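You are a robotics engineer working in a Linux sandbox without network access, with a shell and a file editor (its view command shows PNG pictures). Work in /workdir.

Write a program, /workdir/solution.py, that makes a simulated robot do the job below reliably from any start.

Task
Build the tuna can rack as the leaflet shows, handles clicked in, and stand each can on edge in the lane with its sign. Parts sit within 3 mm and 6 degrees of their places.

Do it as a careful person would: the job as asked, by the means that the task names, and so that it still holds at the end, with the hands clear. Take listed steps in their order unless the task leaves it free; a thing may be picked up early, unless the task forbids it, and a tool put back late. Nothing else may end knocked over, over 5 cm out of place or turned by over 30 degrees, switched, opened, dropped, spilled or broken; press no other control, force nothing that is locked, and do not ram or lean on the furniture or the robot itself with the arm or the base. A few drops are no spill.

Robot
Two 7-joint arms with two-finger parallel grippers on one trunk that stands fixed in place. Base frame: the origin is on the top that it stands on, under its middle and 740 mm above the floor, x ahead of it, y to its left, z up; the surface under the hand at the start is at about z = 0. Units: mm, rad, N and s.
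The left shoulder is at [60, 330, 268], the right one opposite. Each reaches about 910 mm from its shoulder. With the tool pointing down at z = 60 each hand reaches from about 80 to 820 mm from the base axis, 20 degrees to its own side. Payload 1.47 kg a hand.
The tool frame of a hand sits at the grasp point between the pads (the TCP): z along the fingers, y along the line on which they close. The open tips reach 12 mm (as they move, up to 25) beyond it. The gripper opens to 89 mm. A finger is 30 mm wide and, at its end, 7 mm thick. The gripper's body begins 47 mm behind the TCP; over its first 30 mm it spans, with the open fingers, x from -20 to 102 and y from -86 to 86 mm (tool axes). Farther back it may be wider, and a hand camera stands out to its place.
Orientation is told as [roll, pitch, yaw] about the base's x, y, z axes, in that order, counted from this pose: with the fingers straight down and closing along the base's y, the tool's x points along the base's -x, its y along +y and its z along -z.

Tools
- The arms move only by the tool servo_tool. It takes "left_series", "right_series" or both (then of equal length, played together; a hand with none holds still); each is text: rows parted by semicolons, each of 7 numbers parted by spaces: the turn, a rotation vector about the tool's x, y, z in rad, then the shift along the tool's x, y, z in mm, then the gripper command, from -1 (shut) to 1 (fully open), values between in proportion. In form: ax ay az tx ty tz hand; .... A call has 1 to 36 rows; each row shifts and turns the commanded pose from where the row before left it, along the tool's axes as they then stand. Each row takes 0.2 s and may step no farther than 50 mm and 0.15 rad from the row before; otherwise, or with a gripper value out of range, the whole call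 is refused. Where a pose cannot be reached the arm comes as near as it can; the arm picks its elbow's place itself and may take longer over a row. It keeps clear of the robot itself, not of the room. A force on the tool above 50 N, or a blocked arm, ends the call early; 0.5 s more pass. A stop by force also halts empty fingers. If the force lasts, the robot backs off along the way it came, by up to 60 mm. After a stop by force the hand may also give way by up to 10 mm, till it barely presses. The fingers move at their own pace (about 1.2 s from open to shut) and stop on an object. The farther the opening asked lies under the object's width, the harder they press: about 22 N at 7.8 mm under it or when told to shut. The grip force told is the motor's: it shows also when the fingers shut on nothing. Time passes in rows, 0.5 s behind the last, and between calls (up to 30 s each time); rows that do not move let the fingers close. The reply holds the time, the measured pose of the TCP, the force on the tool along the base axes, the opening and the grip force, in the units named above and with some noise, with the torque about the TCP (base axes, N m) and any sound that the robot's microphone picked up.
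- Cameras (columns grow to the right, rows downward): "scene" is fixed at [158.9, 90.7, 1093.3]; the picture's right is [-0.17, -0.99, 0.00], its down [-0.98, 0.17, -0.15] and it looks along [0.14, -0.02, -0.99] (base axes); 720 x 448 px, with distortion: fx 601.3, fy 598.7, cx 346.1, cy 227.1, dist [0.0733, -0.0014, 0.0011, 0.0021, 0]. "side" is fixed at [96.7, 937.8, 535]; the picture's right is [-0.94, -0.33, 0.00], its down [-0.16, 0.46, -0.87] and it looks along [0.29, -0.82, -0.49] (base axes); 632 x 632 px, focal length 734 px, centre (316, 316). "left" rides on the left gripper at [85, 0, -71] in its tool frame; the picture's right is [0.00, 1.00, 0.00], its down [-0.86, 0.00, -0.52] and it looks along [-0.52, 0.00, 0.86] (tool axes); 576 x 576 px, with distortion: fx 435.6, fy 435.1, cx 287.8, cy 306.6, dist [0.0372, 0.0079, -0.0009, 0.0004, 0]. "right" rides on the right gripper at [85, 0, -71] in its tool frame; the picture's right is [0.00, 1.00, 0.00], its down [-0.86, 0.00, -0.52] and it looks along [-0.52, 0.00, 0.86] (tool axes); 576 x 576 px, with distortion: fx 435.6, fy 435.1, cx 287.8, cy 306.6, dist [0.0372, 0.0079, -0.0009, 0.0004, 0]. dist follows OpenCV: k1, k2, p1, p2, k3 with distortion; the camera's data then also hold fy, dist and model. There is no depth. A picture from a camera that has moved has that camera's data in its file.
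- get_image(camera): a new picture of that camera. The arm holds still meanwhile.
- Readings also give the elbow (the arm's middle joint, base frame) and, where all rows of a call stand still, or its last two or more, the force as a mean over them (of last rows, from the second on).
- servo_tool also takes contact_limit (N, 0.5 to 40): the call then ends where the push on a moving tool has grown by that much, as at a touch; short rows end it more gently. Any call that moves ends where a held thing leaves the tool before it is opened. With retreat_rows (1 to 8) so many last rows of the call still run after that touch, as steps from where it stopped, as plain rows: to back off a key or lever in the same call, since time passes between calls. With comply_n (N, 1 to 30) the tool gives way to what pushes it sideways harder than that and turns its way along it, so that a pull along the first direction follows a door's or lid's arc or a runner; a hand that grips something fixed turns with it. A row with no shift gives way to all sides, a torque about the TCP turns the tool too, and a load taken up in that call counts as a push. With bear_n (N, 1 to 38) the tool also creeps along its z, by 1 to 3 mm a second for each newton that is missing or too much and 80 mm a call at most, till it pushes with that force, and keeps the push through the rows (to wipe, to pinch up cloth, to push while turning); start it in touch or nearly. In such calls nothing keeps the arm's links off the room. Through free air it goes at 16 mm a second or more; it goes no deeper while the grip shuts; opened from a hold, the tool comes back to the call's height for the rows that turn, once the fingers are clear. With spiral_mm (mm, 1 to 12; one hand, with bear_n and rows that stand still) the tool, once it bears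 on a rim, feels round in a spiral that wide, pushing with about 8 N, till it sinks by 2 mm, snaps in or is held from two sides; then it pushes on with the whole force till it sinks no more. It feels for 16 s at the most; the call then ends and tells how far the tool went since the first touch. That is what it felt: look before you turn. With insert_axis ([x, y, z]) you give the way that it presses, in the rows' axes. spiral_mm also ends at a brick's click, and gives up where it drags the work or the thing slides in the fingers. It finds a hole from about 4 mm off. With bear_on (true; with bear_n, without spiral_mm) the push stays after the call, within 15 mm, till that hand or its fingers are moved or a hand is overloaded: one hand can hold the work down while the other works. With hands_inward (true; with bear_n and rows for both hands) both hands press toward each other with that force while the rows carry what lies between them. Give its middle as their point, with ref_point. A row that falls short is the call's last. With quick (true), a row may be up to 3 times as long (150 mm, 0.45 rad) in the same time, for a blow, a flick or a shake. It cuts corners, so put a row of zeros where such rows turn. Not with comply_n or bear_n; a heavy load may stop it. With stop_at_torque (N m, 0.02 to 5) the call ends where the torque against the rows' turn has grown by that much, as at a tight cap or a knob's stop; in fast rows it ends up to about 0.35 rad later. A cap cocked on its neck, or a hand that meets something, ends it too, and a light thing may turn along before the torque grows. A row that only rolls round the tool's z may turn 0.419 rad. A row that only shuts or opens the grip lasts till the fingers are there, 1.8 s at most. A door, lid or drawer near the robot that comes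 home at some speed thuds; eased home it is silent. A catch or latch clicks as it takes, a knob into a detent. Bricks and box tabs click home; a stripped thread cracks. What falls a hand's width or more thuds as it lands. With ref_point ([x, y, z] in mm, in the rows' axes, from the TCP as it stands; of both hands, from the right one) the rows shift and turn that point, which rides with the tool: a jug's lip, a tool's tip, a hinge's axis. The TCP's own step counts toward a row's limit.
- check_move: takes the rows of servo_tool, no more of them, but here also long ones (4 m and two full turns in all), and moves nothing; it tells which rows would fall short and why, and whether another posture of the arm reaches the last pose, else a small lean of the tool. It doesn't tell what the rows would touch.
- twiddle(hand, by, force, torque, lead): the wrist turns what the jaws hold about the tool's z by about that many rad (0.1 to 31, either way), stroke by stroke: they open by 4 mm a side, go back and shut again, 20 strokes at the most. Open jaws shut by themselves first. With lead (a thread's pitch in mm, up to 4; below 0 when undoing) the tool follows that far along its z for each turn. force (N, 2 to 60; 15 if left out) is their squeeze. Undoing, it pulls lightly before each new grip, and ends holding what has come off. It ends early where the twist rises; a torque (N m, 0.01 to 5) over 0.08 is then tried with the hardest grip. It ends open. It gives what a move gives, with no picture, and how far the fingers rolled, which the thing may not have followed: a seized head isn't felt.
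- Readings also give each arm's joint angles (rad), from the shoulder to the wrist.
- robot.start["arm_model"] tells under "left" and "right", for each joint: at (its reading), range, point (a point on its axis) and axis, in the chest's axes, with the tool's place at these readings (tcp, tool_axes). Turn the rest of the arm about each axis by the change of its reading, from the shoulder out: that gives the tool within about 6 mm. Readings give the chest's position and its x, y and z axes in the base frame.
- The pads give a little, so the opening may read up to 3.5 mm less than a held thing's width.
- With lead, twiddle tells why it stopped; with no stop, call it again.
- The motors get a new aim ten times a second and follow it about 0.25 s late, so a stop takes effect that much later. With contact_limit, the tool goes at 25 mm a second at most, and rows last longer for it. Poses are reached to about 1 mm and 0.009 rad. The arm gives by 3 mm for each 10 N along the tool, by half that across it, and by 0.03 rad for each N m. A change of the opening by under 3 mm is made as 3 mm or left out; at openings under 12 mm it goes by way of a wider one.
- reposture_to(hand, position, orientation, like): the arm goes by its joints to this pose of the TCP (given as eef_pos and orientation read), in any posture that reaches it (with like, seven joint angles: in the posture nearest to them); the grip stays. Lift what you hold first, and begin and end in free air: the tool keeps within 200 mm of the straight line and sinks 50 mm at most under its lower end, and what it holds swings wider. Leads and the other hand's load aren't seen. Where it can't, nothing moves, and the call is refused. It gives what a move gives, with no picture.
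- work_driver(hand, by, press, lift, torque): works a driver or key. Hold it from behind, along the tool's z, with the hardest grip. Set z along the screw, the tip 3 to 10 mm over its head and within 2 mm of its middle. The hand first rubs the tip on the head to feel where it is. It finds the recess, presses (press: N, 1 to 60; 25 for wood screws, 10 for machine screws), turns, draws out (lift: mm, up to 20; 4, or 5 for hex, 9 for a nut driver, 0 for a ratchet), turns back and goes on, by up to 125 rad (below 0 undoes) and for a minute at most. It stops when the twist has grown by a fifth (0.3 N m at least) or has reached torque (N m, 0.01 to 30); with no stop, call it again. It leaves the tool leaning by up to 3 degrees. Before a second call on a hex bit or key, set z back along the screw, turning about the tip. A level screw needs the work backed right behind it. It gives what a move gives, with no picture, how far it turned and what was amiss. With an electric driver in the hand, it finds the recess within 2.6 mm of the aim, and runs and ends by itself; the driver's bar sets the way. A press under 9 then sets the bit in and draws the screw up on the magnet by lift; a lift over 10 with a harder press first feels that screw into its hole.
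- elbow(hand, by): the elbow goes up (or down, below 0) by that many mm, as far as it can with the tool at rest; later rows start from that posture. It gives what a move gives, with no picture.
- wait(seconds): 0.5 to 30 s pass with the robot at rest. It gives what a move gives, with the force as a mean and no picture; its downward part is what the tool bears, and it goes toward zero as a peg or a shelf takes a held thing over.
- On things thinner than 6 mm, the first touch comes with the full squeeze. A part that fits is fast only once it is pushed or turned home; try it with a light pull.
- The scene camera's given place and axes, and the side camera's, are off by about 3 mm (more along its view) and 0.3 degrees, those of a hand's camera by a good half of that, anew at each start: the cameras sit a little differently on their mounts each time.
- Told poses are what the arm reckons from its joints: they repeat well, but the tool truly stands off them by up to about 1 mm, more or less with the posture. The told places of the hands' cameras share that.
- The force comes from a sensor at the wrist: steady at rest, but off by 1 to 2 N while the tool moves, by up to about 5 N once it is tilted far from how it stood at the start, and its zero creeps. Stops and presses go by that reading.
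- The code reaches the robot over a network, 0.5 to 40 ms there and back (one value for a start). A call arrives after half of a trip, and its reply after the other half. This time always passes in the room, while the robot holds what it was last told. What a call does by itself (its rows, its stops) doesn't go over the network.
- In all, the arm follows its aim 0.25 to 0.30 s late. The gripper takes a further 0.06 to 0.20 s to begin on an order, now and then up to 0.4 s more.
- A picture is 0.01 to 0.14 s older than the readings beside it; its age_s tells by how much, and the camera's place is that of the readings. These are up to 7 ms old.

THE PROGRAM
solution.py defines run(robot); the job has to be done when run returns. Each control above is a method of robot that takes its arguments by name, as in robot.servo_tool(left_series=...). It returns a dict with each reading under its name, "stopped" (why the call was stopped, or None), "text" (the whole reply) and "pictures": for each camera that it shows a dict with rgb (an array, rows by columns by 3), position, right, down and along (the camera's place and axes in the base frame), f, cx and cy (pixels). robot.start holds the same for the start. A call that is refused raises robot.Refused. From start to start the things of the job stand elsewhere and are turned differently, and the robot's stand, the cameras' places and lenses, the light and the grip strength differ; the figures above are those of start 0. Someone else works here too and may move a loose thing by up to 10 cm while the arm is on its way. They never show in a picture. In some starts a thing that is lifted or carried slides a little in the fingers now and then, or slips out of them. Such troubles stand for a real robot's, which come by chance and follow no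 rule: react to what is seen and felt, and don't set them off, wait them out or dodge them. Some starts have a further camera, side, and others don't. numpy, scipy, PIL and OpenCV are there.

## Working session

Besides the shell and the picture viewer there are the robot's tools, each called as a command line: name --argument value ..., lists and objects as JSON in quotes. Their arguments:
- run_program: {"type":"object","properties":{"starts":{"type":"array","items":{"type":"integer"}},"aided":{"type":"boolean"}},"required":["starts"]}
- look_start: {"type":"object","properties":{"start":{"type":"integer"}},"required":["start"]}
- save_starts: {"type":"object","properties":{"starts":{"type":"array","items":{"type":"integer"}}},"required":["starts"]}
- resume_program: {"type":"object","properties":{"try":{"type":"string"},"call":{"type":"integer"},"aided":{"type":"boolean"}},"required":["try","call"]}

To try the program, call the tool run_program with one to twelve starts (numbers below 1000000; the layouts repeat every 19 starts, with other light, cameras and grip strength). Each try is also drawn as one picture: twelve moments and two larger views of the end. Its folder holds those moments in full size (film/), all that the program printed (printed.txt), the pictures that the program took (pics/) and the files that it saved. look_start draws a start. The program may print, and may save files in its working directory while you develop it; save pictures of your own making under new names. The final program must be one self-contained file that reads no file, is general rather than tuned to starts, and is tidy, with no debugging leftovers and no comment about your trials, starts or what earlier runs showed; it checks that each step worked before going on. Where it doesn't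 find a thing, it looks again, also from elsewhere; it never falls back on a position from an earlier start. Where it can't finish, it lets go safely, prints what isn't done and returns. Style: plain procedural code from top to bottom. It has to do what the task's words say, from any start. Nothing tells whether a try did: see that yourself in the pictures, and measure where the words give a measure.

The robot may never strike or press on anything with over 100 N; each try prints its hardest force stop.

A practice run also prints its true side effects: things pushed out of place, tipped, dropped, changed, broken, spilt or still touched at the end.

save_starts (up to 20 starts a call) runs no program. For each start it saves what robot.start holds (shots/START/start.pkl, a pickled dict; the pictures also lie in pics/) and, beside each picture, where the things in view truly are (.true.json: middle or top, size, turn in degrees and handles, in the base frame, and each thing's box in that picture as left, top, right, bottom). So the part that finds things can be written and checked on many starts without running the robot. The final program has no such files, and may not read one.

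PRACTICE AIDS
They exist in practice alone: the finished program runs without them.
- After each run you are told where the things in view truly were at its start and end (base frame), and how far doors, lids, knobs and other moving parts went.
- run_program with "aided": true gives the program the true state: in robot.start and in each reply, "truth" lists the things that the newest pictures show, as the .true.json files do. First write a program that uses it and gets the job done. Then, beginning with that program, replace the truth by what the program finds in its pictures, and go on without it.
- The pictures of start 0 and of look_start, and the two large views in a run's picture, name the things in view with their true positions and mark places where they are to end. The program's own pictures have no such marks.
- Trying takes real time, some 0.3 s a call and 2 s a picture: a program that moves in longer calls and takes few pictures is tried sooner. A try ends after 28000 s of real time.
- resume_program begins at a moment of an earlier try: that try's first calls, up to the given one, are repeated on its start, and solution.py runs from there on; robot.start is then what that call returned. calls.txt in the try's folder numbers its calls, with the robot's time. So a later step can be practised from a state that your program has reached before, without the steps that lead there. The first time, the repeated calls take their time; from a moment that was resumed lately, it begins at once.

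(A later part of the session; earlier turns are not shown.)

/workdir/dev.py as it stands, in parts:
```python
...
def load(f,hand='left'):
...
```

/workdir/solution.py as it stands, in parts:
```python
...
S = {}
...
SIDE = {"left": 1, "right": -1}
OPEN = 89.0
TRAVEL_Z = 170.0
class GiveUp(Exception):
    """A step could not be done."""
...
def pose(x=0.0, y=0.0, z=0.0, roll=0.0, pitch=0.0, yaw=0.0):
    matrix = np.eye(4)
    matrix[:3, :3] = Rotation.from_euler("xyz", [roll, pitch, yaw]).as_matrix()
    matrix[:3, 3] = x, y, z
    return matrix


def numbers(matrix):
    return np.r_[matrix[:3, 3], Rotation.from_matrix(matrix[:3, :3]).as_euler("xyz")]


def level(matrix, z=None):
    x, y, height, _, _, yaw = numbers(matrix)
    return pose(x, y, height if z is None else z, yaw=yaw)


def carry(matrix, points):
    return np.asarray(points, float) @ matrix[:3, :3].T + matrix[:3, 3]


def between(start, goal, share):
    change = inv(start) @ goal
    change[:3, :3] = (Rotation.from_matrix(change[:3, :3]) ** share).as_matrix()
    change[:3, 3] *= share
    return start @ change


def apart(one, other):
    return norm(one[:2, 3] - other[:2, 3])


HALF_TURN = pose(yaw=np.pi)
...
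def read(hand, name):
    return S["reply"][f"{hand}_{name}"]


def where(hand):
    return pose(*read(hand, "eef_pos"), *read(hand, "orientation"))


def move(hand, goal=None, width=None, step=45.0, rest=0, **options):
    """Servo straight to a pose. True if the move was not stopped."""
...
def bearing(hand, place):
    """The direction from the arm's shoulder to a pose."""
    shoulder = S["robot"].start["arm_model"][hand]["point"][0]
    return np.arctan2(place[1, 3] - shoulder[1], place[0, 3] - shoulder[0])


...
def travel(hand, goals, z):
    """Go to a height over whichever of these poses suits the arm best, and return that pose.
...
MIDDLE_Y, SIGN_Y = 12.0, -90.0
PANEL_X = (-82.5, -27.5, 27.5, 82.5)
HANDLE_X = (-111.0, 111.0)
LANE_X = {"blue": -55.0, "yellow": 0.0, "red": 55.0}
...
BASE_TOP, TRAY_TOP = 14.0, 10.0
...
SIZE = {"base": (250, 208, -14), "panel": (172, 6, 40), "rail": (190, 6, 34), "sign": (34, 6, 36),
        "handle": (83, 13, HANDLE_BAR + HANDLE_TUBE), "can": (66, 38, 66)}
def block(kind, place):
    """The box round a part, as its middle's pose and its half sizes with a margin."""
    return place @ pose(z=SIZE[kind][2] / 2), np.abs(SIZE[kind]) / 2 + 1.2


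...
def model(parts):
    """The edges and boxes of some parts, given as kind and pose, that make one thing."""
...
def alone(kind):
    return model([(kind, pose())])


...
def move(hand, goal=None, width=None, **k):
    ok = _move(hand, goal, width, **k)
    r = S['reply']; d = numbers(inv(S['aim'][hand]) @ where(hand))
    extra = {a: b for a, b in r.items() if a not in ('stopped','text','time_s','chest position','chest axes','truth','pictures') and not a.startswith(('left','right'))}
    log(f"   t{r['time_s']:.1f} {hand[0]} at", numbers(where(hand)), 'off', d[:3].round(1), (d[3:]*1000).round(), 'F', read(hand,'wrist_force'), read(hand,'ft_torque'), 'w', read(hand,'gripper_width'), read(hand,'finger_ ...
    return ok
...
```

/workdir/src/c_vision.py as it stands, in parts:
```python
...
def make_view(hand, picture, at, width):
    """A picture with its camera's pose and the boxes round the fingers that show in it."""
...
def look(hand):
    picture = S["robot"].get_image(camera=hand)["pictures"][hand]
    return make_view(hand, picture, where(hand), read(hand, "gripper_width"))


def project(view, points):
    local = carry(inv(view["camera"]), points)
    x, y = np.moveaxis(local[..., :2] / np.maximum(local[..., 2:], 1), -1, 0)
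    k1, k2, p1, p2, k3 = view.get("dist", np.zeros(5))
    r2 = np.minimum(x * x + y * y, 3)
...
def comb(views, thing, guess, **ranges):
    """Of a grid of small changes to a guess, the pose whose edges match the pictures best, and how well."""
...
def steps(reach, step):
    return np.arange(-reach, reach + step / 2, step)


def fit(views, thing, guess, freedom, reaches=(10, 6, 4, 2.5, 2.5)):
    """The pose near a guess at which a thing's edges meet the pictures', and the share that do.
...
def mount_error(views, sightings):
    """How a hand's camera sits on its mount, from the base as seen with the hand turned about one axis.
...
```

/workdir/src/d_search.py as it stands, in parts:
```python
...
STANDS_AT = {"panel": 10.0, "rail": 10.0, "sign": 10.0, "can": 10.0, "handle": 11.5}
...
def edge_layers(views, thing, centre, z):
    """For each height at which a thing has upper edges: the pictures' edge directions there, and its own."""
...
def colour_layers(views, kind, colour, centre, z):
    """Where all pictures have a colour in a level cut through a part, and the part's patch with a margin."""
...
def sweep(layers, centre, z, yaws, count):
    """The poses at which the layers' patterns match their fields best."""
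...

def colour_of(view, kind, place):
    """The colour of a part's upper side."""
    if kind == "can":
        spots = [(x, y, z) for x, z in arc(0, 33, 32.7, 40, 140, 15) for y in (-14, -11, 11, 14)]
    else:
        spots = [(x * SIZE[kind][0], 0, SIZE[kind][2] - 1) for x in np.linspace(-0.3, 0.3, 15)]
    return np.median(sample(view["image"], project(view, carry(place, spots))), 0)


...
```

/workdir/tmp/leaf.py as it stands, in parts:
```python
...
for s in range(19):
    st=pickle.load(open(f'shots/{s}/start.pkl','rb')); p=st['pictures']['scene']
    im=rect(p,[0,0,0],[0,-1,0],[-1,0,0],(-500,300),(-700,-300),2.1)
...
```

```bash
cd /workdir; python3 - <<'E'
import pickle,numpy as np
print(np.array([[pickle.load(open(f'shots/{s}/start.pkl','rb'))['pictures'][h][k] for h in('left','right') for k in('f','cy')] for s in range(19)]).round().T)
s=open('src/d_search.py').read()
a=s.index('def colour_of')
s=s[:a]+'''def sight(views, kind, guess, reach):
    """A standing part's pose from each view, searched for so far about a guess, with the share of edges met."""
    thing = alone(kind)
    if kind == "can":
        turns = np.radians(range(0, 180, 10) if reach > 10 else (-5, 0, 5))
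        place = max((comb(views, thing, guess @ pose(yaw=yaw), x=steps(reach, reach / 10), y=steps(reach, reach / 10))
                     for yaw in turns), key=lambda result: result[1])[0]
    else:
        place = comb(views, thing, guess, x=steps(reach, reach / 14), y=steps(3, reach / 20),
                     yaw=steps(6, 1.5) / max(SIZE[kind][0], 60))[0]
    return [fit([view], thing, place, [3, 3, 0.5, 0.002, 0.002, 0.05], (4, 2.5, 2.5)) for view in views]


def find_parts(views, kind, colour, centre):
    """The parts of a kind that stand about a spot and show in both views, surest first."""
    z = STANDS_AT[kind]
    if colour:
        guesses = sweep(colour_layers(views, kind, colour, centre, z), centre, z, np.radians(range(0, 180, 10)), 8)
    else:
        guesses = sweep(edge_layers(views, alone(kind), centre, z), centre, z, np.radians(range(0, 180, 2)), 24)
    sightings = []
    for guess in guesses:
        (one, share), (other, other_share) = sight(views, kind, guess, 20)
        if min(share, other_share) > 0.42 and apart(one, other) < 4:
            sightings.append((share + other_share, level(between(one, other, 0.5), z)))
    found = []
    for _, place in sorted(sightings, key=lambda sighting: -sighting[0]):
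        if all((np.abs((inv(place) @ other)[:2, 3]) > [SIZE[kind][0], 25]).any() for other in found):
            found.append(place)
    return found
'''
open('src/d_search.py','w').write(s)
s=open('src/c_vision.py').read()
s=s.replace('''    return make_view(hand, picture, where(hand), read(hand, "gripper_width"))
''','''    return make_view(hand, picture, where(hand), read(hand, "gripper_width"))


def past(view, kind, place):
    """The view without what a part hides."""
    return dict(view, blocks=[*view["blocks"], block(kind, place)])
''')
open('src/c_vision.py','w').write(s)
E
cat > src/e_job.py <<'E'


# ---------------------------------------------------------------- the rack

SIDE_SPOT = {"left": (330.0, 410.0), "right": (330.0, -200.0)}
MIDDLE_SPOT = (320.0, 100.0)


def rack():
    return model([("base", pose())] + S["placed"])


def sight_base(view, guess, reach=4.0):
    thing = rack()
    place = comb([view], thing, guess, x=steps(reach, reach / 4), y=steps(reach, reach / 4),
                 yaw=steps(reach, reach / 3) / 200)[0]
    return fit([view], thing, place, [3, 3, 3, 0.005, 0.005, 0.03], (6, 4, 2.5, 2.5))


def find_base(hand, held=None):
    """Look for the base from above: where it was last, then from other sides and over other spots."""
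    x, y = MIDDLE_SPOT if S["base"] is None else S["base"][:2, 3]
    for dx, dy, turn in ((0, 0, 90), (0, 0, 270), (0, 0, 180), (0, 150, 90), (0, -150, 270), (60, 0, 180)):
        spot = pose(x + dx, y + dy, 300)
        travel(hand, [spot @ pose(yaw=bearing(hand, spot) + np.radians(turn)) @ pose(-60)], 300)
        view = look(hand)
        if held:
            view = past(view, held[0], view["hand"] @ held[1])
        guesses = sweep(edge_layers([view], rack(), spot[:2, 3], BASE_TOP), spot[:2, 3], BASE_TOP,
                        np.radians(range(0, 360, 2)), 8)
        place, share = max((sight_base(view, guess) for guess in guesses), key=lambda seen: seen[1], default=(0, 0))
        if share > 0.6:
            S["base"] = level(place, BASE_TOP)
            return
    raise GiveUp("the base is not to be seen")


def calibrate(hand):
    """Learn how the hand's camera sits, by looking at the base with the hand turned three ways."""
    for attempt in range(4):
        if attempt or S["base"] is None:
            find_base(hand)
        base, views, seen = S["base"], [], []
        for turn in np.radians((60, 180, 300)):
            at = pose(*base[:2, 3], TRAVEL_Z, yaw=bearing(hand, base) + turn)
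            if views:
                move(hand, at, rest=2)
            else:
                travel(hand, [at], TRAVEL_Z)
            views.append(look(hand))
            seen.append(sight_base(views[-1], base, 8.0))
        mount, base, misfit = mount_error(views, [place for place, _ in seen])
        if misfit < 3 and min(share for _, share in seen) > 0.55:
            S["mount"][hand], S["base"] = mount, base
            S["calibrated"].add(hand)
            return
    raise GiveUp(f"the {hand} camera's views of the base do not agree")


def park(hand):
    spot = pose(330, 380 * SIDE[hand], 250)
    travel(hand, [spot @ pose(yaw=np.pi / 2), spot @ pose(yaw=-np.pi / 2)], 250)


def take_turn(hand):
    """Clear the other hand away and make this one ready."""
    if S["working"] != hand:
        park("right" if hand == "left" else "left")
        S["working"] = hand
    if hand not in S["calibrated"]:
        calibrate(hand)


# ---------------------------------------------------------------- picking

GRIP_AT = {"panel": pose(-5, 0, 44), "rail": pose(-7, 0, 38), "sign": pose(0, 0, 41),
           "handle": pose(0, 0, 61), "can": pose(0, 0, 68)}
THICK = {"panel": 6.0, "rail": 6.0, "sign": 6.0, "handle": 12.0, "can": 38.0}
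HOME_SIDE = {"panel": "left", "rail": "left", "handle": "left", "sign": "right", "can": "right"}


def survey(hand, spot):
    """Two pictures of a stretch of the table, from opposite sides."""
    take_turn(hand)
    move(hand, width=OPEN)
    views = []
    middle = pose(*spot, 340)
    for turn in (np.pi / 2, -np.pi / 2):
        travel(hand, [middle @ pose(yaw=bearing(hand, middle) + turn) @ pose(-100)], 340)
        views.append(look(hand))
    return views


def loose_parts(kind, colour):
    """Yield hand and pose for the parts of a kind that are not built in yet, looking ever farther for them."""
    home = HOME_SIDE[kind]
    away = "right" if home == "left" else "left"
    x, y = SIDE_SPOT[home]
    stops = [(home, (x, y)), (home, (x, y)), (home, (x + 50, y + 60)), (home, (x, y - 80)),
             (home, MIDDLE_SPOT), (away, SIDE_SPOT[away])]
    for i, (hand, spot) in enumerate(stops):
        if i or hand not in S["surveys"]:
            S["surveys"][hand] = survey(hand, spot), spot, {}
        views, spot, stock = S["surveys"][hand]
        if (kind, colour) not in stock:
            stock[kind, colour] = [place for place in find_parts(views, kind, colour, spot)
                                   if (np.abs((inv(S["base"]) @ place)[:2, 3]) > [125, 104]).any()]
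        while stock[kind, colour]:
            yield hand, stock[kind, colour].pop(0)


def holding(hand, kind):
    return -4 < read(hand, "gripper_width") - THICK[kind] < 2 and read(hand, "finger_force") > 8


def pick(kind, colour):
    """Find a part, take it and lift it. Gives the hand, and the part's pose in it."""
    for hand, guess in loose_parts(kind, colour):
        take_turn(hand)
        back = pose(-max(SIZE[kind][0] / 2 - 70, 0))
        options = [guess @ turn @ back @ GRIP_AT[kind] for turn in (pose(), HALF_TURN)]
        guess = travel(hand, options, guess[2, 3] + SIZE[kind][2] + 55) @ inv(back @ GRIP_AT[kind])
        (place, share), = sight([look(hand)], kind, guess, 6)
        if share < 0.45:
            continue
        place = level(place, guess[2, 3])
        grip = place @ GRIP_AT[kind]
        move(hand, level(grip, place[2, 3] + SIZE[kind][2] + 35), width=THICK[kind] + 18)
        move(hand, width=THICK[kind] + 18)
        if move(hand, grip, contact_limit=6):
            move(hand, width=0)
            held = inv(where(hand)) @ place
            held = pose(held[0, 3], 0, held[2, 3])
            if holding(hand, kind):
                move(hand, grip @ pose(z=20), step=10)
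                if holding(hand, kind):
                    return hand, held
            move(hand, width=THICK[kind] + 18)
    raise GiveUp(f"found no {colour or ''} {kind} to take")


# ---------------------------------------------------------------- placing

SLOT_DEPTH = 8.0
SIDEWAYS = (0, 0.5, -0.5, 0, 1.0, -1.0, 1.6, -1.6)
ROUND = ((0, 0), (1, 0), (-1, 0), (0, 1), (0, -1), (2, 0), (-2, 0), (1, 1), (-1, -1), (1, -1), (-1, 1), (0, 2), (0, -2))


def height_over(hand, held, target):
    return (inv(target) @ where(hand) @ held)[2, 3]


def slot_in(hand, kind, held, target):
    """Dip a plate's near corner into its slot, slide it to the slot's end, level it and press it home."""
    half, tilt = SIZE[kind][0] / 2, 0.036 if kind == "panel" else 0.14

    def corner(x, y, z, pitch):
        return target @ pose(x - half, y, z, pitch=-pitch) @ pose(half) @ inv(held)

    for y in SIDEWAYS:
        if not move(hand, corner(2, y, SLOT_DEPTH + 4, tilt), contact_limit=15):
            return False
        if move(hand, corner(2, y, SLOT_DEPTH - 4, tilt), step=2, contact_limit=4):
            move(hand, corner(-1.2, y, SLOT_DEPTH - 4, tilt), step=1.5)
            if move(hand, corner(-1, y, 2.5, 0), step=0.5, contact_limit=10):
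                move(hand, corner(0, y, -3, 0), step=1.5, contact_limit=8)
                if abs(height_over(hand, held, target)) < 2:
                    return True
        move(hand, S["aim"][hand] @ pose(z=4))
    return False


def lap_on(hand, kind, held, target):
    """Lower a rail into the panels' notches."""
    for x, y in ROUND:
        move(hand, target @ pose(x, y, 35) @ inv(held), contact_limit=15)
        move(hand, target @ pose(x, y, -3) @ inv(held), step=3, contact_limit=10)
        if abs(height_over(hand, held, target)) < 2:
            return True
    return False


def click_in(hand, kind, held, target):
    """Feel a handle's pins into their holes and push until it clicks."""
    for x, y in ROUND:
        move(hand, target @ pose(0.8 * x, 0.8 * y, 13) @ inv(held), contact_limit=15)
        move(hand, target @ pose(0.8 * x, 0.8 * y, -3) @ inv(held), step=2, contact_limit=5)
        if height_over(hand, held, target) < 7:
            for force in (10, 15, 20, 25, 30, 35):
                move(hand, S["aim"][hand] @ pose(z=-20), step=2, contact_limit=force)
            move(hand, S["aim"][hand] @ pose(z=5), step=1, contact_limit=6)
            return True
    return False


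def set_down(hand, kind, held, target):
    """Lower a can into its lane."""
    move(hand, target @ pose(z=70) @ inv(held))
    move(hand, target @ pose(z=-3) @ inv(held), step=4, contact_limit=4)
    return abs(height_over(hand, held, target)) < 2.5


PUT = {"panel": slot_in, "sign": slot_in, "rail": lap_on, "handle": click_in, "can": set_down}
IN_HAND = {"handle": [2, 0.3, 1, 0.03, 0.01, 0.005]}


def sight_held(view, kind, held):
    place, share = fit([view], alone(kind), view["hand"] @ held, IN_HAND.get(kind, [1, 0.5, 0.5, 0.002, 0.003, 0.004]))
    return inv(view["hand"]) @ place, share


def put(hand, kind, held, spot):
    """Carry a part to its spot on the base and put it in."""
    for _ in range(4):
        top = BASE_TOP + max([0] + [place[2, 3] + SIZE[other][2] for other, place in S["placed"]])
        hover = max(top + 12, 60) - held[2, 3]
        options = [S["base"] @ spot @ turn @ inv(held) for turn in (pose(), HALF_TURN)]
        turned = spot if travel(hand, options, hover) is options[0] else spot @ HALF_TURN
        if not holding(hand, kind):
            raise GiveUp(f"lost the {kind}")
        view = look(hand)
        held, _ = sight_held(view, kind, held)
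        base, share = sight_base(past(view, kind, view["hand"] @ held), S["base"])
        if share < 0.55:
            find_base(hand, (kind, held))
            continue
        S["base"] = base
        target = level(base @ turned)
        move(hand, level(target @ inv(held), hover))
        if PUT[kind](hand, kind, held, target):
            move(hand, width=read(hand, "gripper_width") + (5 if kind == "can" else 8))
            move(hand, S["aim"][hand] @ pose(z=30), step=10)
            return
    raise GiveUp(f"the {kind} does not go in")


def leaflet_steps():
    """Kind, colour and pose on the base of each part, in the leaflet's order."""
    quarter = np.pi / 2
    return ([("panel", None, pose(x, MIDDLE_Y, -SLOT_DEPTH, yaw=quarter)) for x in PANEL_X]
            + [("rail", None, pose(0, MIDDLE_Y + y, 2)) for y in (-74.5, 74.5)]
            + [("handle", "dark", pose(x, MIDDLE_Y, -9, yaw=quarter)) for x in HANDLE_X]
            + [("sign", colour, pose(x, SIGN_Y, -SLOT_DEPTH)) for colour, x in LANE_X.items()]
            + [("can", colour, pose(x * 1.02, MIDDLE_Y + y, yaw=quarter))
               for colour, x in LANE_X.items() for y in (34.5, -34.5)])


def run(robot):
    S.clear()
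    S.update(robot=robot, reply=robot.start, base=None, placed=[], surveys={}, calibrated=set(), working=None,
             mount={hand: pose() for hand in SIDE}, grip={hand: 1.0 for hand in SIDE})
    S["aim"] = {hand: where(hand) for hand in SIDE}
    try:
        for kind, colour, spot in leaflet_steps():
            hand, held = pick(kind, colour)
            put(hand, kind, held, spot)
            S["placed"].append((kind, spot))
        park(hand)
        print("The rack is built and filled.")
    except GiveUp as trouble:
        print(f"Not finished: {trouble}.")
E
cat > src/z_debug.py <<'E'


# ---------------------------------------------------------------- development only
import pickle, time
np.set_printoptions(suppress=True, linewidth=220, precision=3)
_log = open('log.txt', 'w'); D = {'n': 0, 'truth': {}, 'tag': ''}
def log(*a): print(*a, file=_log, flush=True)
def f6(m): v = numbers(m); return '[%.1f %.1f %.1f | %.0f %.0f %.0f]' % (*v[:3], *(v[3:] * 1000))
def _extra(r): return {a: b for a, b in r.items() if a not in ('stopped','text','time_s','chest position','chest axes','truth','pictures') and not a.startswith(('left','right'))} or ''
def _wrap(name, after, before=None):
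    f = globals()[name]
    def g(*a, **k):
        if before: before(*a, **k)
        r = f(*a, **k); after(r, *a, **k); return r
    globals()[name] = g
def _stop(r):
    s = r['stopped']
    return '' if not s else 'TOUCH' if 'as much as was asked' in s else 'STOP ' + s
def _mv(ok, hand, goal=None, width=None, **k):
    r = S['reply']
    rel = ' rel ' + f6(inv(D['target']) @ where(hand) @ D['held']) if D.get('target') is not None else ''
    log(f"   t{r['time_s']:.1f} {hand[0]}", rel or f6(where(hand)), 'off', f6(inv(S['aim'][hand]) @ where(hand)), 'F', *read(hand,'wrist_force'), 'T', *read(hand,'ft_torque'), 'w', read(hand,'gripper_width'), read(hand,'finger_force'), {a:b for a,b in k.items() if a not in('rest','step')} or '', _stop(r), _extra(r))
_wrap('move', _mv)
_wrap('reposture', lambda ok, hand, goal, j: log(f"   t{S['reply']['time_s']:.1f} {hand[0]} rp", f6(goal), read(hand, 'joint angles'), '' if ok else 'FAILED ' + str(S['reply']['stopped']), 'w', read(hand,'gripper_width'), _extra(S['reply'])))
def look(hand):
    r = S['robot'].get_image(camera=hand); p = r['pictures'][hand]
    v = make_view(hand, p, where(hand), read(hand, 'gripper_width'))
    D['n'] += 1; name = 'v%03d' % D['n']
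    cv2.imwrite(name + '.png', p['rgb'][..., ::-1], [cv2.IMWRITE_PNG_COMPRESSION, 1])
    meta = {k: x for k, x in v.items() if k not in ('rgb', 'image', 'grain')}
    meta.update(width=read(hand, 'gripper_width'), truth=r.get('truth'), base=S['base'], placed=list(S['placed']), tag=D['tag'], side=hand, held=D.get('held'))
    pickle.dump(meta, open(name + '.pkl', 'wb')); log('  look', name, hand, D['tag'])
    D['now'] = r.get('truth') or []
    return v
def _near(kind, P):
    c = carry(P, [0, 0, SIZE[kind][2] / 2]); key = {'can': 'tuna can', 'base': 'rack base'}.get(kind, kind)
    ts = [t for t in D.get('now', []) if key in t['name']]
    if not ts: return ''
    t = min(ts, key=lambda t: norm(c - t['centre']))
    e = P[:3, :3].T @ (t['centre'] - c)
    return 'truth-est %.1f %.1f %.1f yaw %.1f tilt %s' % (*e, (t['yaw'] - np.degrees(numbers(P)[5]) + 90) % 180 - 90, t['tilt'])
_wrap('sight_base', lambda r, v, g, reach=4: log('  base', f6(r[0]), 'moved', f6(inv(g) @ r[0]), 'share %.2f' % r[1], _near('base', r[0])))
_wrap('sight', lambda r, vs, kind, g, reach: len(vs) == 1 and log('  sight', kind, f6(r[0][0]), 'moved', f6(inv(g) @ r[0][0]), 'share %.2f' % r[0][1], _near(kind, r[0][0])))
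_wrap('sight_held', lambda r, v, kind, held: log('  held', kind, f6(r[0]), 'moved', f6(inv(held) @ r[0]), 'share %.2f' % r[1], _near(kind, v['hand'] @ r[0])))
_wrap('find_parts', lambda r, vs, kind, colour, c: log('  found', kind, colour, *[f6(p) for p in r]))
_wrap('mount_error', lambda r, *a: log('  mount', f6(r[0]), 'base', f6(r[1]), 'misfit %.2f' % r[2]))
_wrap('pick', lambda r, kind, colour: D.update(tag=f'put {kind}', held=r[1]), lambda kind, colour: (log('PICK', len(S['placed']), kind, colour), D.update(tag=f'pick {kind}', held=None)))
for _k, _f in list(PUT.items()):
    def _g(hand, kind, held, target, _f=_f):
        D.update(target=target, held=held); log('  INSERT', kind); r = _f(hand, kind, held, target); D['target'] = None; log('  ->', r); return r
    PUT[_k] = _g
E
cat > mk.sh <<'E'
cd /workdir/src; cat [a-e]_*.py z_debug.py $1 > ../solution.py; python3 -m py_compile ../solution.py
E
sh mk.sh
```

```text
[[436. 436. 436. 436. 436. 436. 436. 436. 436. 436. 436. 436. 436. 436.
  436. 436. 436. 436. 436.]
 [307. 307. 307. 307. 307. 307. 307. 307. 307. 307. 307. 307. 307. 307.
  307. 307. 307. 307. 307.]
 [436. 436. 436. 436. 436. 436. 436. 436. 436. 436. 436. 436. 436. 436.
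  436. 436. 436. 436. 436.]
 [307. 307. 307. 307. 307. 307. 307. 307. 307. 307. 307. 307. 307. 307.
  307. 307. 307. 307. 307.]]
```

run_program --starts '[20,21,23,26]' --aided true

```text
start 20: the program ran to its end; ended at 185 s after 137 calls; force stops 0; side effects: cr rail0 is still touched; picture: runs/010_start20/film.png
truly, at the start (base frame, mm): can rack base middle [288.0, 117.0, 7.0], turned -90.0 degrees; lane panel middle [365.0, 510.0, 30.0], turned 0.0 degrees; lane panel middle [365.0, 465.0, 30.0], turned 0.0 degrees; lane panel middle [365.0, 420.0, 30.0], turned 0.0 degrees; lane panel middle [365.0, 375.0, 30.0], turned 0.0 degrees; cross rail middle [240.0, 430.0, 27.0], turned -90.0 degrees; cross rail middle [195.0, 430.0, 27.0], turned -90.0 degrees; brine sign middle [215.0, -200.0, 28.0], turned -90.0 degrees; brine tuna can middle [406.0, -285.0, 43.0], turned 180.0 degrees; brine tuna can middle [316.0, -115.0, 43.0], turned -180.0 degrees; oil sign middle [215.0, -285.0, 28.0], turned -90.0 degrees; oil tuna can middle [406.0, -115.0, 43.0], turned 180.0 degrees; oil tuna can middle [316.0, -200.0, 43.0], turned -180.0 degrees; chilli sign middle [215.0, -115.0, 28.0], turned -90.0 degrees; chilli tuna can middle [406.0, -200.0, 43.0], turned 180.0 degrees; chilli tuna can middle [316.0, -285.0, 43.0], turned -180.0 degrees
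truly, at the end (base frame, mm): can rack base middle [292.0, 118.0, 7.0], turned -90.0 degrees; lane panel middle [304.0, 35.0, 26.0], turned 0.0 degrees; lane panel middle [304.0, 90.0, 26.0], turned 0.0 degrees; lane panel middle [304.0, 200.0, 26.0], turned 0.0 degrees; lane panel middle [304.0, 145.0, 26.0], turned 0.0 degrees; cross rail middle [238.0, 430.0, 180.0], turned -90.0 degrees; cross rail middle [230.0, 118.0, 33.0], turned 90.0 degrees; brine sign middle [215.0, -200.0, 28.0], turned -90.0 degrees; brine tuna can middle [406.0, -285.0, 43.0], turned 180.0 degrees; brine tuna can middle [316.0, -115.0, 43.0], turned -180.0 degrees; oil sign middle [215.0, -285.0, 28.0], turned -90.0 degrees; oil tuna can middle [406.0, -115.0, 43.0], turned 180.0 degrees; oil tuna can middle [316.0, -200.0, 43.0], turned -180.0 degrees; chilli sign middle [215.0, -115.0, 28.0], turned -90.0 degrees; chilli tuna can middle [406.0, -200.0, 43.0], turned 180.0 degrees; chilli tuna can middle [316.0, -285.0, 43.0], turned -180.0 degrees
Not finished: the left arm cannot get to [378. 124.  54.].

start 21: the program ran to its end; ended at 195 s after 136 calls; force stops 0; side effects: cr rail1 is still touched; picture: runs/010_start21/film.png
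truly, at the start (base frame, mm): can rack base middle [246.0, 87.0, 7.0], turned -86.0 degrees; lane panel middle [365.0, 510.0, 30.0], turned 0.0 degrees; lane panel middle [365.0, 465.0, 30.0], turned 0.0 degrees; lane panel middle [365.0, 420.0, 30.0], turned 0.0 degrees; lane panel middle [365.0, 375.0, 30.0], turned 0.0 degrees; cross rail middle [240.0, 430.0, 27.0], turned -90.0 degrees; cross rail middle [195.0, 430.0, 27.0], turned -90.0 degrees; brine sign middle [215.0, -200.0, 28.0], turned -90.0 degrees; brine tuna can middle [406.0, -285.0, 43.0], turned 180.0 degrees; brine tuna can middle [316.0, -115.0, 43.0], turned -180.0 degrees; oil sign middle [215.0, -285.0, 28.0], turned -90.0 degrees; oil tuna can middle [406.0, -115.0, 43.0], turned 180.0 degrees; oil tuna can middle [316.0, -200.0, 43.0], turned -180.0 degrees; chilli sign middle [215.0, -115.0, 28.0], turned -90.0 degrees; chilli tuna can middle [406.0, -200.0, 43.0], turned 180.0 degrees; chilli tuna can middle [316.0, -285.0, 43.0], turned -180.0 degrees
truly, at the end (base frame, mm): can rack base middle [248.0, 88.0, 7.0], turned -87.0 degrees; lane panel middle [265.0, 6.0, 26.0], turned -177.0 degrees; lane panel middle [261.0, 61.0, 26.0], turned 3.0 degrees; lane panel middle [258.0, 116.0, 26.0], turned 3.0 degrees; lane panel middle [255.0, 171.0, 26.0], turned 3.0 degrees; cross rail middle [240.0, 430.0, 27.0], turned -90.0 degrees; cross rail middle [195.0, 430.0, 179.0], turned -90.0 degrees; brine sign middle [215.0, -200.0, 28.0], turned -90.0 degrees; brine tuna can middle [406.0, -285.0, 43.0], turned 180.0 degrees; brine tuna can middle [316.0, -115.0, 43.0], turned -180.0 degrees; oil sign middle [215.0, -285.0, 28.0], turned -90.0 degrees; oil tuna can middle [406.0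, -115.0, 43.0], turned 180.0 degrees; oil tuna can middle [316.0, -200.0, 43.0], turned -180.0 degrees; chilli sign middle [215.0, -115.0, 28.0], turned -90.0 degrees; chilli tuna can middle [406.0, -200.0, 43.0], turned 180.0 degrees; chilli tuna can middle [316.0, -285.0, 43.0], turned -180.0 degrees
Not finished: the left arm cannot get to [186.  91.  54.].

start 23: the program ran to its end; ended at 254 s after 182 calls; force stops 0; side effects: cr handle0 is still touched; picture: runs/010_start23/film.png
truly, at the start (base frame, mm): can rack base middle [293.0, 156.0, 7.0], turned 171.0 degrees; lane panel middle [415.0, 560.0, 30.0], turned 0.0 degrees; lane panel middle [415.0, 515.0, 30.0], turned 0.0 degrees; lane panel middle [415.0, 470.0, 30.0], turned 0.0 degrees; lane panel middle [415.0, 425.0, 30.0], turned 0.0 degrees; cross rail middle [290.0, 480.0, 27.0], turned -90.0 degrees; cross rail middle [245.0, 480.0, 27.0], turned -90.0 degrees; brine sign middle [265.0, -141.0, 28.0], turned -90.0 degrees; brine tuna can middle [456.0, -225.0, 43.0], turned -180.0 degrees; brine tuna can middle [365.0, -55.0, 43.0], turned -180.0 degrees; oil sign middle [265.0, -226.0, 28.0], turned -90.0 degrees; oil tuna can middle [455.0, -55.0, 43.0], turned -180.0 degrees; oil tuna can middle [366.0, -140.0, 43.0], turned -180.0 degrees; chilli sign middle [264.0, -56.0, 28.0], turned -90.0 degrees; chilli tuna can middle [456.0, -140.0, 43.0], turned -180.0 degrees; chilli tuna can middle [366.0, -225.0, 43.0], turned -180.0 degrees
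truly, at the end (base frame, mm): can rack base middle [294.0, 153.0, 7.0], turned 172.0 degrees; lane panel middle [374.0, 130.0, 26.0], turned -98.0 degrees; lane panel middle [211.0, 152.0, 26.0], turned -98.0 degrees; lane panel middle [265.0, 144.0, 26.0], turned -98.0 degrees; lane panel middle [320.0, 137.0, 26.0], turned -98.0 degrees; cross rail middle [283.0, 67.0, 33.0], turned 172.0 degrees; cross rail middle [302.0, 214.0, 33.0], turned 172.0 degrees; brine sign middle [265.0, -141.0, 28.0], turned -90.0 degrees; brine tuna can middle [456.0, -225.0, 43.0], turned -180.0 degrees; brine tuna can middle [365.0, -55.0, 43.0], turned -180.0 degrees; oil sign middle [265.0, -226.0, 28.0], turned -90.0 degrees; oil tuna can middle [455.0, -55.0, 43.0], turned -180.0 degrees; oil tuna can middle [366.0, -140.0, 43.0], turned -180.0 degrees; chilli sign middle [264.0, -56.0, 28.0], turned -90.0 degrees; chilli tuna can middle [456.0, -140.0, 43.0], turned -180.0 degrees; chilli tuna can middle [366.0, -225.0, 43.0], turned -180.0 degrees
Not finished: the left arm cannot get to [180. 154.  66.].

start 26: the program ran to its end; ended at 174 s after 124 calls; force stops 0; side effects: cr rail1 is still touched; picture: runs/010_start26/film.png
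truly, at the start (base frame, mm): can rack base middle [260.0, 100.0, 7.0], turned -5.0 degrees; lane panel middle [343.0, 503.0, 30.0], turned 3.0 degrees; lane panel middle [346.0, 458.0, 30.0], turned 3.0 degrees; lane panel middle [348.0, 413.0, 30.0], turned 3.0 degrees; lane panel middle [351.0, 368.0, 30.0], turned 3.0 degrees; cross rail middle [223.0, 416.0, 27.0], turned -87.0 degrees; cross rail middle [178.0, 414.0, 27.0], turned -87.0 degrees; brine sign middle [220.0, -188.0, 28.0], turned -90.0 degrees; brine tuna can middle [411.0, -272.0, 43.0], turned -180.0 degrees; brine tuna can middle [321.0, -103.0, 43.0], turned -180.0 degrees; oil sign middle [220.0, -273.0, 28.0], turned -90.0 degrees; oil tuna can middle [411.0, -102.0, 43.0], turned -180.0 degrees; oil tuna can middle [321.0, -188.0, 43.0], turned -180.0 degrees; chilli sign middle [220.0, -103.0, 28.0], turned -90.0 degrees; chilli tuna can middle [411.0, -187.0, 43.0], turned -180.0 degrees; chilli tuna can middle [321.0, -273.0, 43.0], turned -180.0 degrees
truly, at the end (base frame, mm): can rack base middle [260.0, 97.0, 7.0], turned -5.0 degrees; lane panel middle [343.0, 102.0, 26.0], turned -95.0 degrees; lane panel middle [289.0, 107.0, 26.0], turned -95.0 degrees; lane panel middle [179.0, 116.0, 26.0], turned -95.0 degrees; lane panel middle [234.0, 112.0, 26.0], turned -95.0 degrees; cross rail middle [223.0, 416.0, 27.0], turned -87.0 degrees; cross rail middle [179.0, 413.0, 179.0], turned -87.0 degrees; brine sign middle [220.0, -188.0, 28.0], turned -90.0 degrees; brine tuna can middle [411.0, -272.0, 43.0], turned -180.0 degrees; brine tuna can middle [321.0, -103.0, 43.0], turned -180.0 degrees; oil sign middle [220.0, -273.0, 28.0], turned -90.0 degrees; oil tuna can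 middle [411.0, -102.0, 43.0], turned -180.0 degrees; oil tuna can middle [321.0, -188.0, 43.0], turned -180.0 degrees; chilli sign middle [220.0, -103.0, 28.0], turned -90.0 degrees; chilli tuna can middle [411.0, -187.0, 43.0], turned -180.0 degrees; chilli tuna can middle [321.0, -273.0, 43.0], turned -180.0 degrees
Not finished: the left arm cannot get to [247.  34.  54.].
```

```bash
cd /workdir; for s in 20 21 23; do tail -9 runs/010_start$s/log.txt | cut -c1-170; echo; done; sed -n '/PICK 1/,/PICK 2/p' runs/010_start20/log.txt | cut -c1-200
```

```text
   t179.2 l [238.7 437.0 78.9 | 0 -2 -1571] off [-0.4 -0.6 -0.1 | -0 -2 2] F 0.1 -0.2 0.1 T 0.03 0.02 0.0 w 24.0 0.0   
   t181.0 l [239.0 436.6 47.6 | 0 -2 -1571] off [0.0 -0.3 -0.4 | -0 -2 2] F -0.1 0.2 -0.1 T -0.03 0.0 0.0 w 24.0 0.0 {'contact_limit': 6}  
   t182.4 l [239.2 436.7 47.5 | 0 -2 -1571] off [-0.1 -0.1 -0.5 | -0 -2 2] F 0.5 0.2 0.1 T -0.01 -0.03 0.0 w 5.9 23.2   
   t183.3 l [239.5 436.3 68.3 | 0 -2 -1571] off [0.3 0.2 0.3 | -0 -2 2] F 0.0 -0.1 -0.1 T 0.02 0.0 0.0 w 5.9 22.7   
   t184.5 l [238.5 436.9 199.9 | 0 -2 -1571] off [-0.3 -0.8 -0.1 | -0 -2 2] F -0.3 -0.2 -0.6 T 0.03 -0.02 -0.01 w 5.9 23.5   
   t184.5 l rp [569.7 303.3 366.4 | 540 1030 -2805] [0.672, -0.625, -0.815, 2.506, 2.656, -1.143, -1.395] FAILED None w 5.9 
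   t184.5 l rp [566.5 311.0 365.1 | 1096 -260 -1703] [0.672, -0.625, -0.815, 2.506, 2.656, -1.143, -1.395] FAILED None w 5.9 
   t184.5 l rp [372.2 195.0 821.9 | -2600 -182 1502] [0.672, -0.625, -0.815, 2.506, 2.656, -1.143, -1.395] FAILED None w 5.9 
   t184.5 l rp [365.2 182.3 826.8 | -2927 516 7] [0.672, -0.625, -0.815, 2.506, 2.656, -1.143, -1.395] FAILED None w 5.9 

   t189.6 l [195.6 424.5 78.9 | 4 4 1572] off [0.1 0.1 -0.1 | 4 4 4] F -0.4 -0.1 -0.3 T 0.0 -0.06 0.01 w 24.0 0.2   
   t191.4 l [195.6 424.6 47.8 | 4 4 1572] off [0.2 0.1 -0.2 | 4 4 4] F 0.0 -0.6 -0.1 T 0.07 -0.01 -0.01 w 24.0 0.1 {'contact_limit': 6}  
   t192.8 l [195.6 424.6 47.7 | 4 4 1571] off [0.2 0.1 -0.3 | 4 4 3] F -0.2 -0.5 -0.2 T 0.05 -0.02 -0.01 w 6.0 27.4   
   t193.7 l [195.6 424.5 68.2 | 4 4 1572] off [0.1 0.1 0.2 | 4 4 4] F 0.0 0.0 -0.6 T -0.01 0.01 0.01 w 6.0 27.0   
   t194.9 l [195.3 424.5 199.6 | 2 2 1564] off [0.1 0.4 -0.4 | 2 2 -4] F -0.2 -0.3 -0.6 T 0.04 -0.05 -0.01 w 6.0 26.9   
   t194.9 l rp [475.1 177.6 379.1 | 1107 -663 -1911] [0.702, -0.878, -0.721, 2.658, 2.583, -1.271, 1.937] FAILED None w 6.0 
   t194.9 l rp [470.7 180.6 379.8 | -1065 -785 550] [0.702, -0.878, -0.721, 2.658, 2.583, -1.271, 1.937] FAILED None w 6.0 
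   t194.9 l rp [299.0 166.6 776.0 | 2550 -75 -2241] [0.702, -0.878, -0.721, 2.658, 2.583, -1.271, 1.937] FAILED None w 6.0 
   t194.9 l rp [302.5 180.3 772.0 | 3036 590 -704] [0.702, -0.878, -0.721, 2.658, 2.583, -1.271, 1.937] FAILED None w 6.0 

   t243.3 l [453.4 350.1 71.9 | 2 0 3138] off [-0.1 -0.5 -0.6 | 2 0 -5] F -0.3 0.0 0.1 T 0.0 -0.04 0.0 w 29.6 0.0 {'contact_limit': 6}  
   t244.7 l [453.3 350.0 72.2 | 2 0 3139] off [-0.0 -0.4 -0.3 | 2 0 -4] F -0.1 -0.3 -0.2 T 0.04 -0.02 0.0 w 11.6 28.5   
   t245.6 l [452.8 349.7 92.6 | 2 0 3139] off [0.5 -0.1 0.1 | 2 0 -4] F -0.4 0.2 -0.6 T -0.02 -0.06 -0.01 w 11.6 27.8   
   t246.8 l [453.1 349.9 199.2 | 2 -1 3139] off [0.2 -0.3 -0.8 | 2 -1 -4] F -0.6 -0.1 -0.5 T 0.02 -0.07 -0.01 w 12.0 28.2   
   t249.4 l rp [527.2 117.2 377.9 | -1031 -606 1034] [-0.182, -0.442, 0.424, 2.435, -1.281, -0.08, -0.812]  w 12.0 
   t249.4 l rp [180.2 154.3 200.0 | 0 0 -1701] [-0.182, -0.442, 0.424, 2.435, -1.281, -0.08, -0.812] FAILED None w 12.0 
   t249.4 l rp [180.2 154.3 170.0 | 0 0 1440] [-0.182, -0.442, 0.424, 2.435, -1.281, -0.08, -0.812] FAILED None w 12.0 
   t253.9 l rp [473.3 101.5 583.0 | 1886 1198 -1749] [0.995, -0.555, -0.188, 2.475, 0.635, -0.606, -0.335]  w 12.0 
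   t253.9 l rp [180.2 154.3 200.0 | 0 0 -1701] [0.995, -0.555, -0.188, 2.475, 0.635, -0.606, -0.335] FAILED None w 12.0 

PICK 1 panel None
   t61.0 l [304.9 199.5 170.5 | 4 4 3136] off [-0.3 0.2 0.5 | 4 4 -3] F 0.3 0.2 -0.2 T -0.02 0.04 0.0 w 14.0 0.1   
   t62.6 l rp [385.5 374.9 170.0 | 0 0 3139] [-0.136, -0.412, -0.003, 2.616, 0.002, 0.937, -0.147]  w 14.0 
   t63.9 l [384.9 375.5 104.8 | 2 0 3136] off [0.6 -0.6 -0.2 | 2 0 -3] F -0.1 -0.1 -0.1 T 0.02 0.0 0.0 w 14.0 0.0   
  look v009 left pick panel
  sight panel [364.1 374.8 9.9 | 0 -0 3139] moved [0.4 0.2 -0.1 | 0 -0 -0] share 0.72 truth-est -0.9 -0.2 0.1 yaw 0.1 tilt 0
   t65.5 l [368.9 374.5 84.6 | 2 0 3136] off [0.2 0.3 -0.4 | 2 0 -3] F -0.1 0.0 -0.2 T -0.01 -0.01 0.0 w 24.0 0.1   
   t66.2 l [369.1 374.5 84.7 | 2 0 3136] off [-0.0 0.3 -0.3 | 2 0 -3] F 0.0 0.0 0.0 T -0.01 0.0 0.01 w 24.0 0.1   
   t68.0 l [368.6 374.6 54.0 | 2 0 3136] off [0.5 0.2 0.0 | 2 0 -3] F -0.1 0.1 0.0 T -0.02 -0.01 0.01 w 24.0 0.0 {'contact_limit': 6}  
   t69.4 l [368.5 374.7 53.9 | 2 0 3136] off [0.6 0.1 -0.1 | 2 0 -3] F -0.3 0.7 -0.1 T -0.01 -0.03 0.03 w 5.9 23.4   
   t70.3 l [368.6 374.4 73.8 | 2 -0 3134] off [0.5 0.4 -0.2 | 2 0 -5] F 0.1 0.1 -0.4 T 0.0 0.01 0.01 w 5.9 23.1   
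   t71.5 l [368.5 374.4 169.7 | 2 -2 3136] off [0.6 0.4 -0.3 | 2 -2 -3] F -0.1 0.0 -0.3 T 0.01 0.0 0.0 w 5.9 23.5   
   t73.1 l rp [304.4 144.4 170.0 | 0 0 3136] [0.625, -0.499, 0.024, 2.683, 0.016, 0.956, 0.632]  w 5.9 
   t74.5 l [304.1 144.4 103.9 | 2 0 3135] off [0.3 -0.0 0.0 | 2 0 -1] F -0.1 -0.2 -0.5 T 0.03 -0.01 0.0 w 5.9 22.6   
  look v010 left put panel
  held panel [4.1 0.5 -43.8 | -1 2 -2] moved [-0.3 0.5 0.1 | -1 2 -2] share 0.53 truth-est -0.0 -0.1 -0.1 yaw 0.5 tilt 0
  base [289.0 117.0 14.0 | 2 -0 -1581] moved [-0.1 1.1 -0.1 | 1 0 -5] share 0.79 truth-est 0.0 -0.0 -0.0 yaw 0.6 tilt 0
   t75.4 l [305.7 144.6 103.8 | 2 0 3136] off [-0.2 0.3 -0.1 | 2 0 3] F -0.4 0.0 -0.4 T 0.0 -0.06 0.01 w 5.9 22.8   
  INSERT panel
   t77.5 l  rel [2.1 -0.4 14.8 | 2 -37 3] off [0.1 -0.5 -0.3 | 2 -1 2] F -0.4 -0.1 0.0 T 0.01 -0.05 0.0 w 5.9 23.2 {'contact_limit': 15}  
   t78.9 l  rel [1.7 0.1 7.1 | 2 -35 4] off [-0.2 -0.0 -0.0 | 3 1 3] F -0.3 0.0 -0.5 T 0.0 -0.03 0.0 w 5.9 23.4 {'contact_limit': 4}  
   t80.0 l  rel [-0.1 -0.2 6.2 | 2 -36 2] off [1.1 -0.3 -1.0 | 2 -0 1] F -2.8 -0.3 0.3 T -0.04 -0.04 -0.04 w 5.9 23.5   
   t82.6 l  rel [-0.8 -0.1 2.6 | 1 -3 -0] off [0.1 -0.1 0.1 | 1 -3 -0] F -0.2 0.1 -0.3 T -0.01 -0.03 0.0 w 5.9 23.1 {'contact_limit': 10}  
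   t84.1 l  rel [-0.4 0.2 0.0 | 1 -2 -0] off [0.0 0.2 0.0 | 1 -2 -0] F -0.4 0.5 0.6 T -0.05 -0.04 0.0 w 5.9 23.8 {'contact_limit': 8} TOUCH {'stopped in row 4 (left hand)': "the force on the tool chan
  -> True
   t85.2 l [306.0 144.7 49.8 | 2 -4 3133] off [0.0 0.2 0.0 | 1 -2 -0] F -0.4 0.3 -0.1 T -0.04 -0.05 0.0 w 14.0 0.0   
   t86.6 l [306.0 144.8 80.1 | 2 -2 3133] off [0.1 0.1 0.3 | 1 -0 -0] F 0.1 0.0 -0.1 T 0.01 0.02 0.0 w 14.0 0.2   
PICK 2 panel None
```

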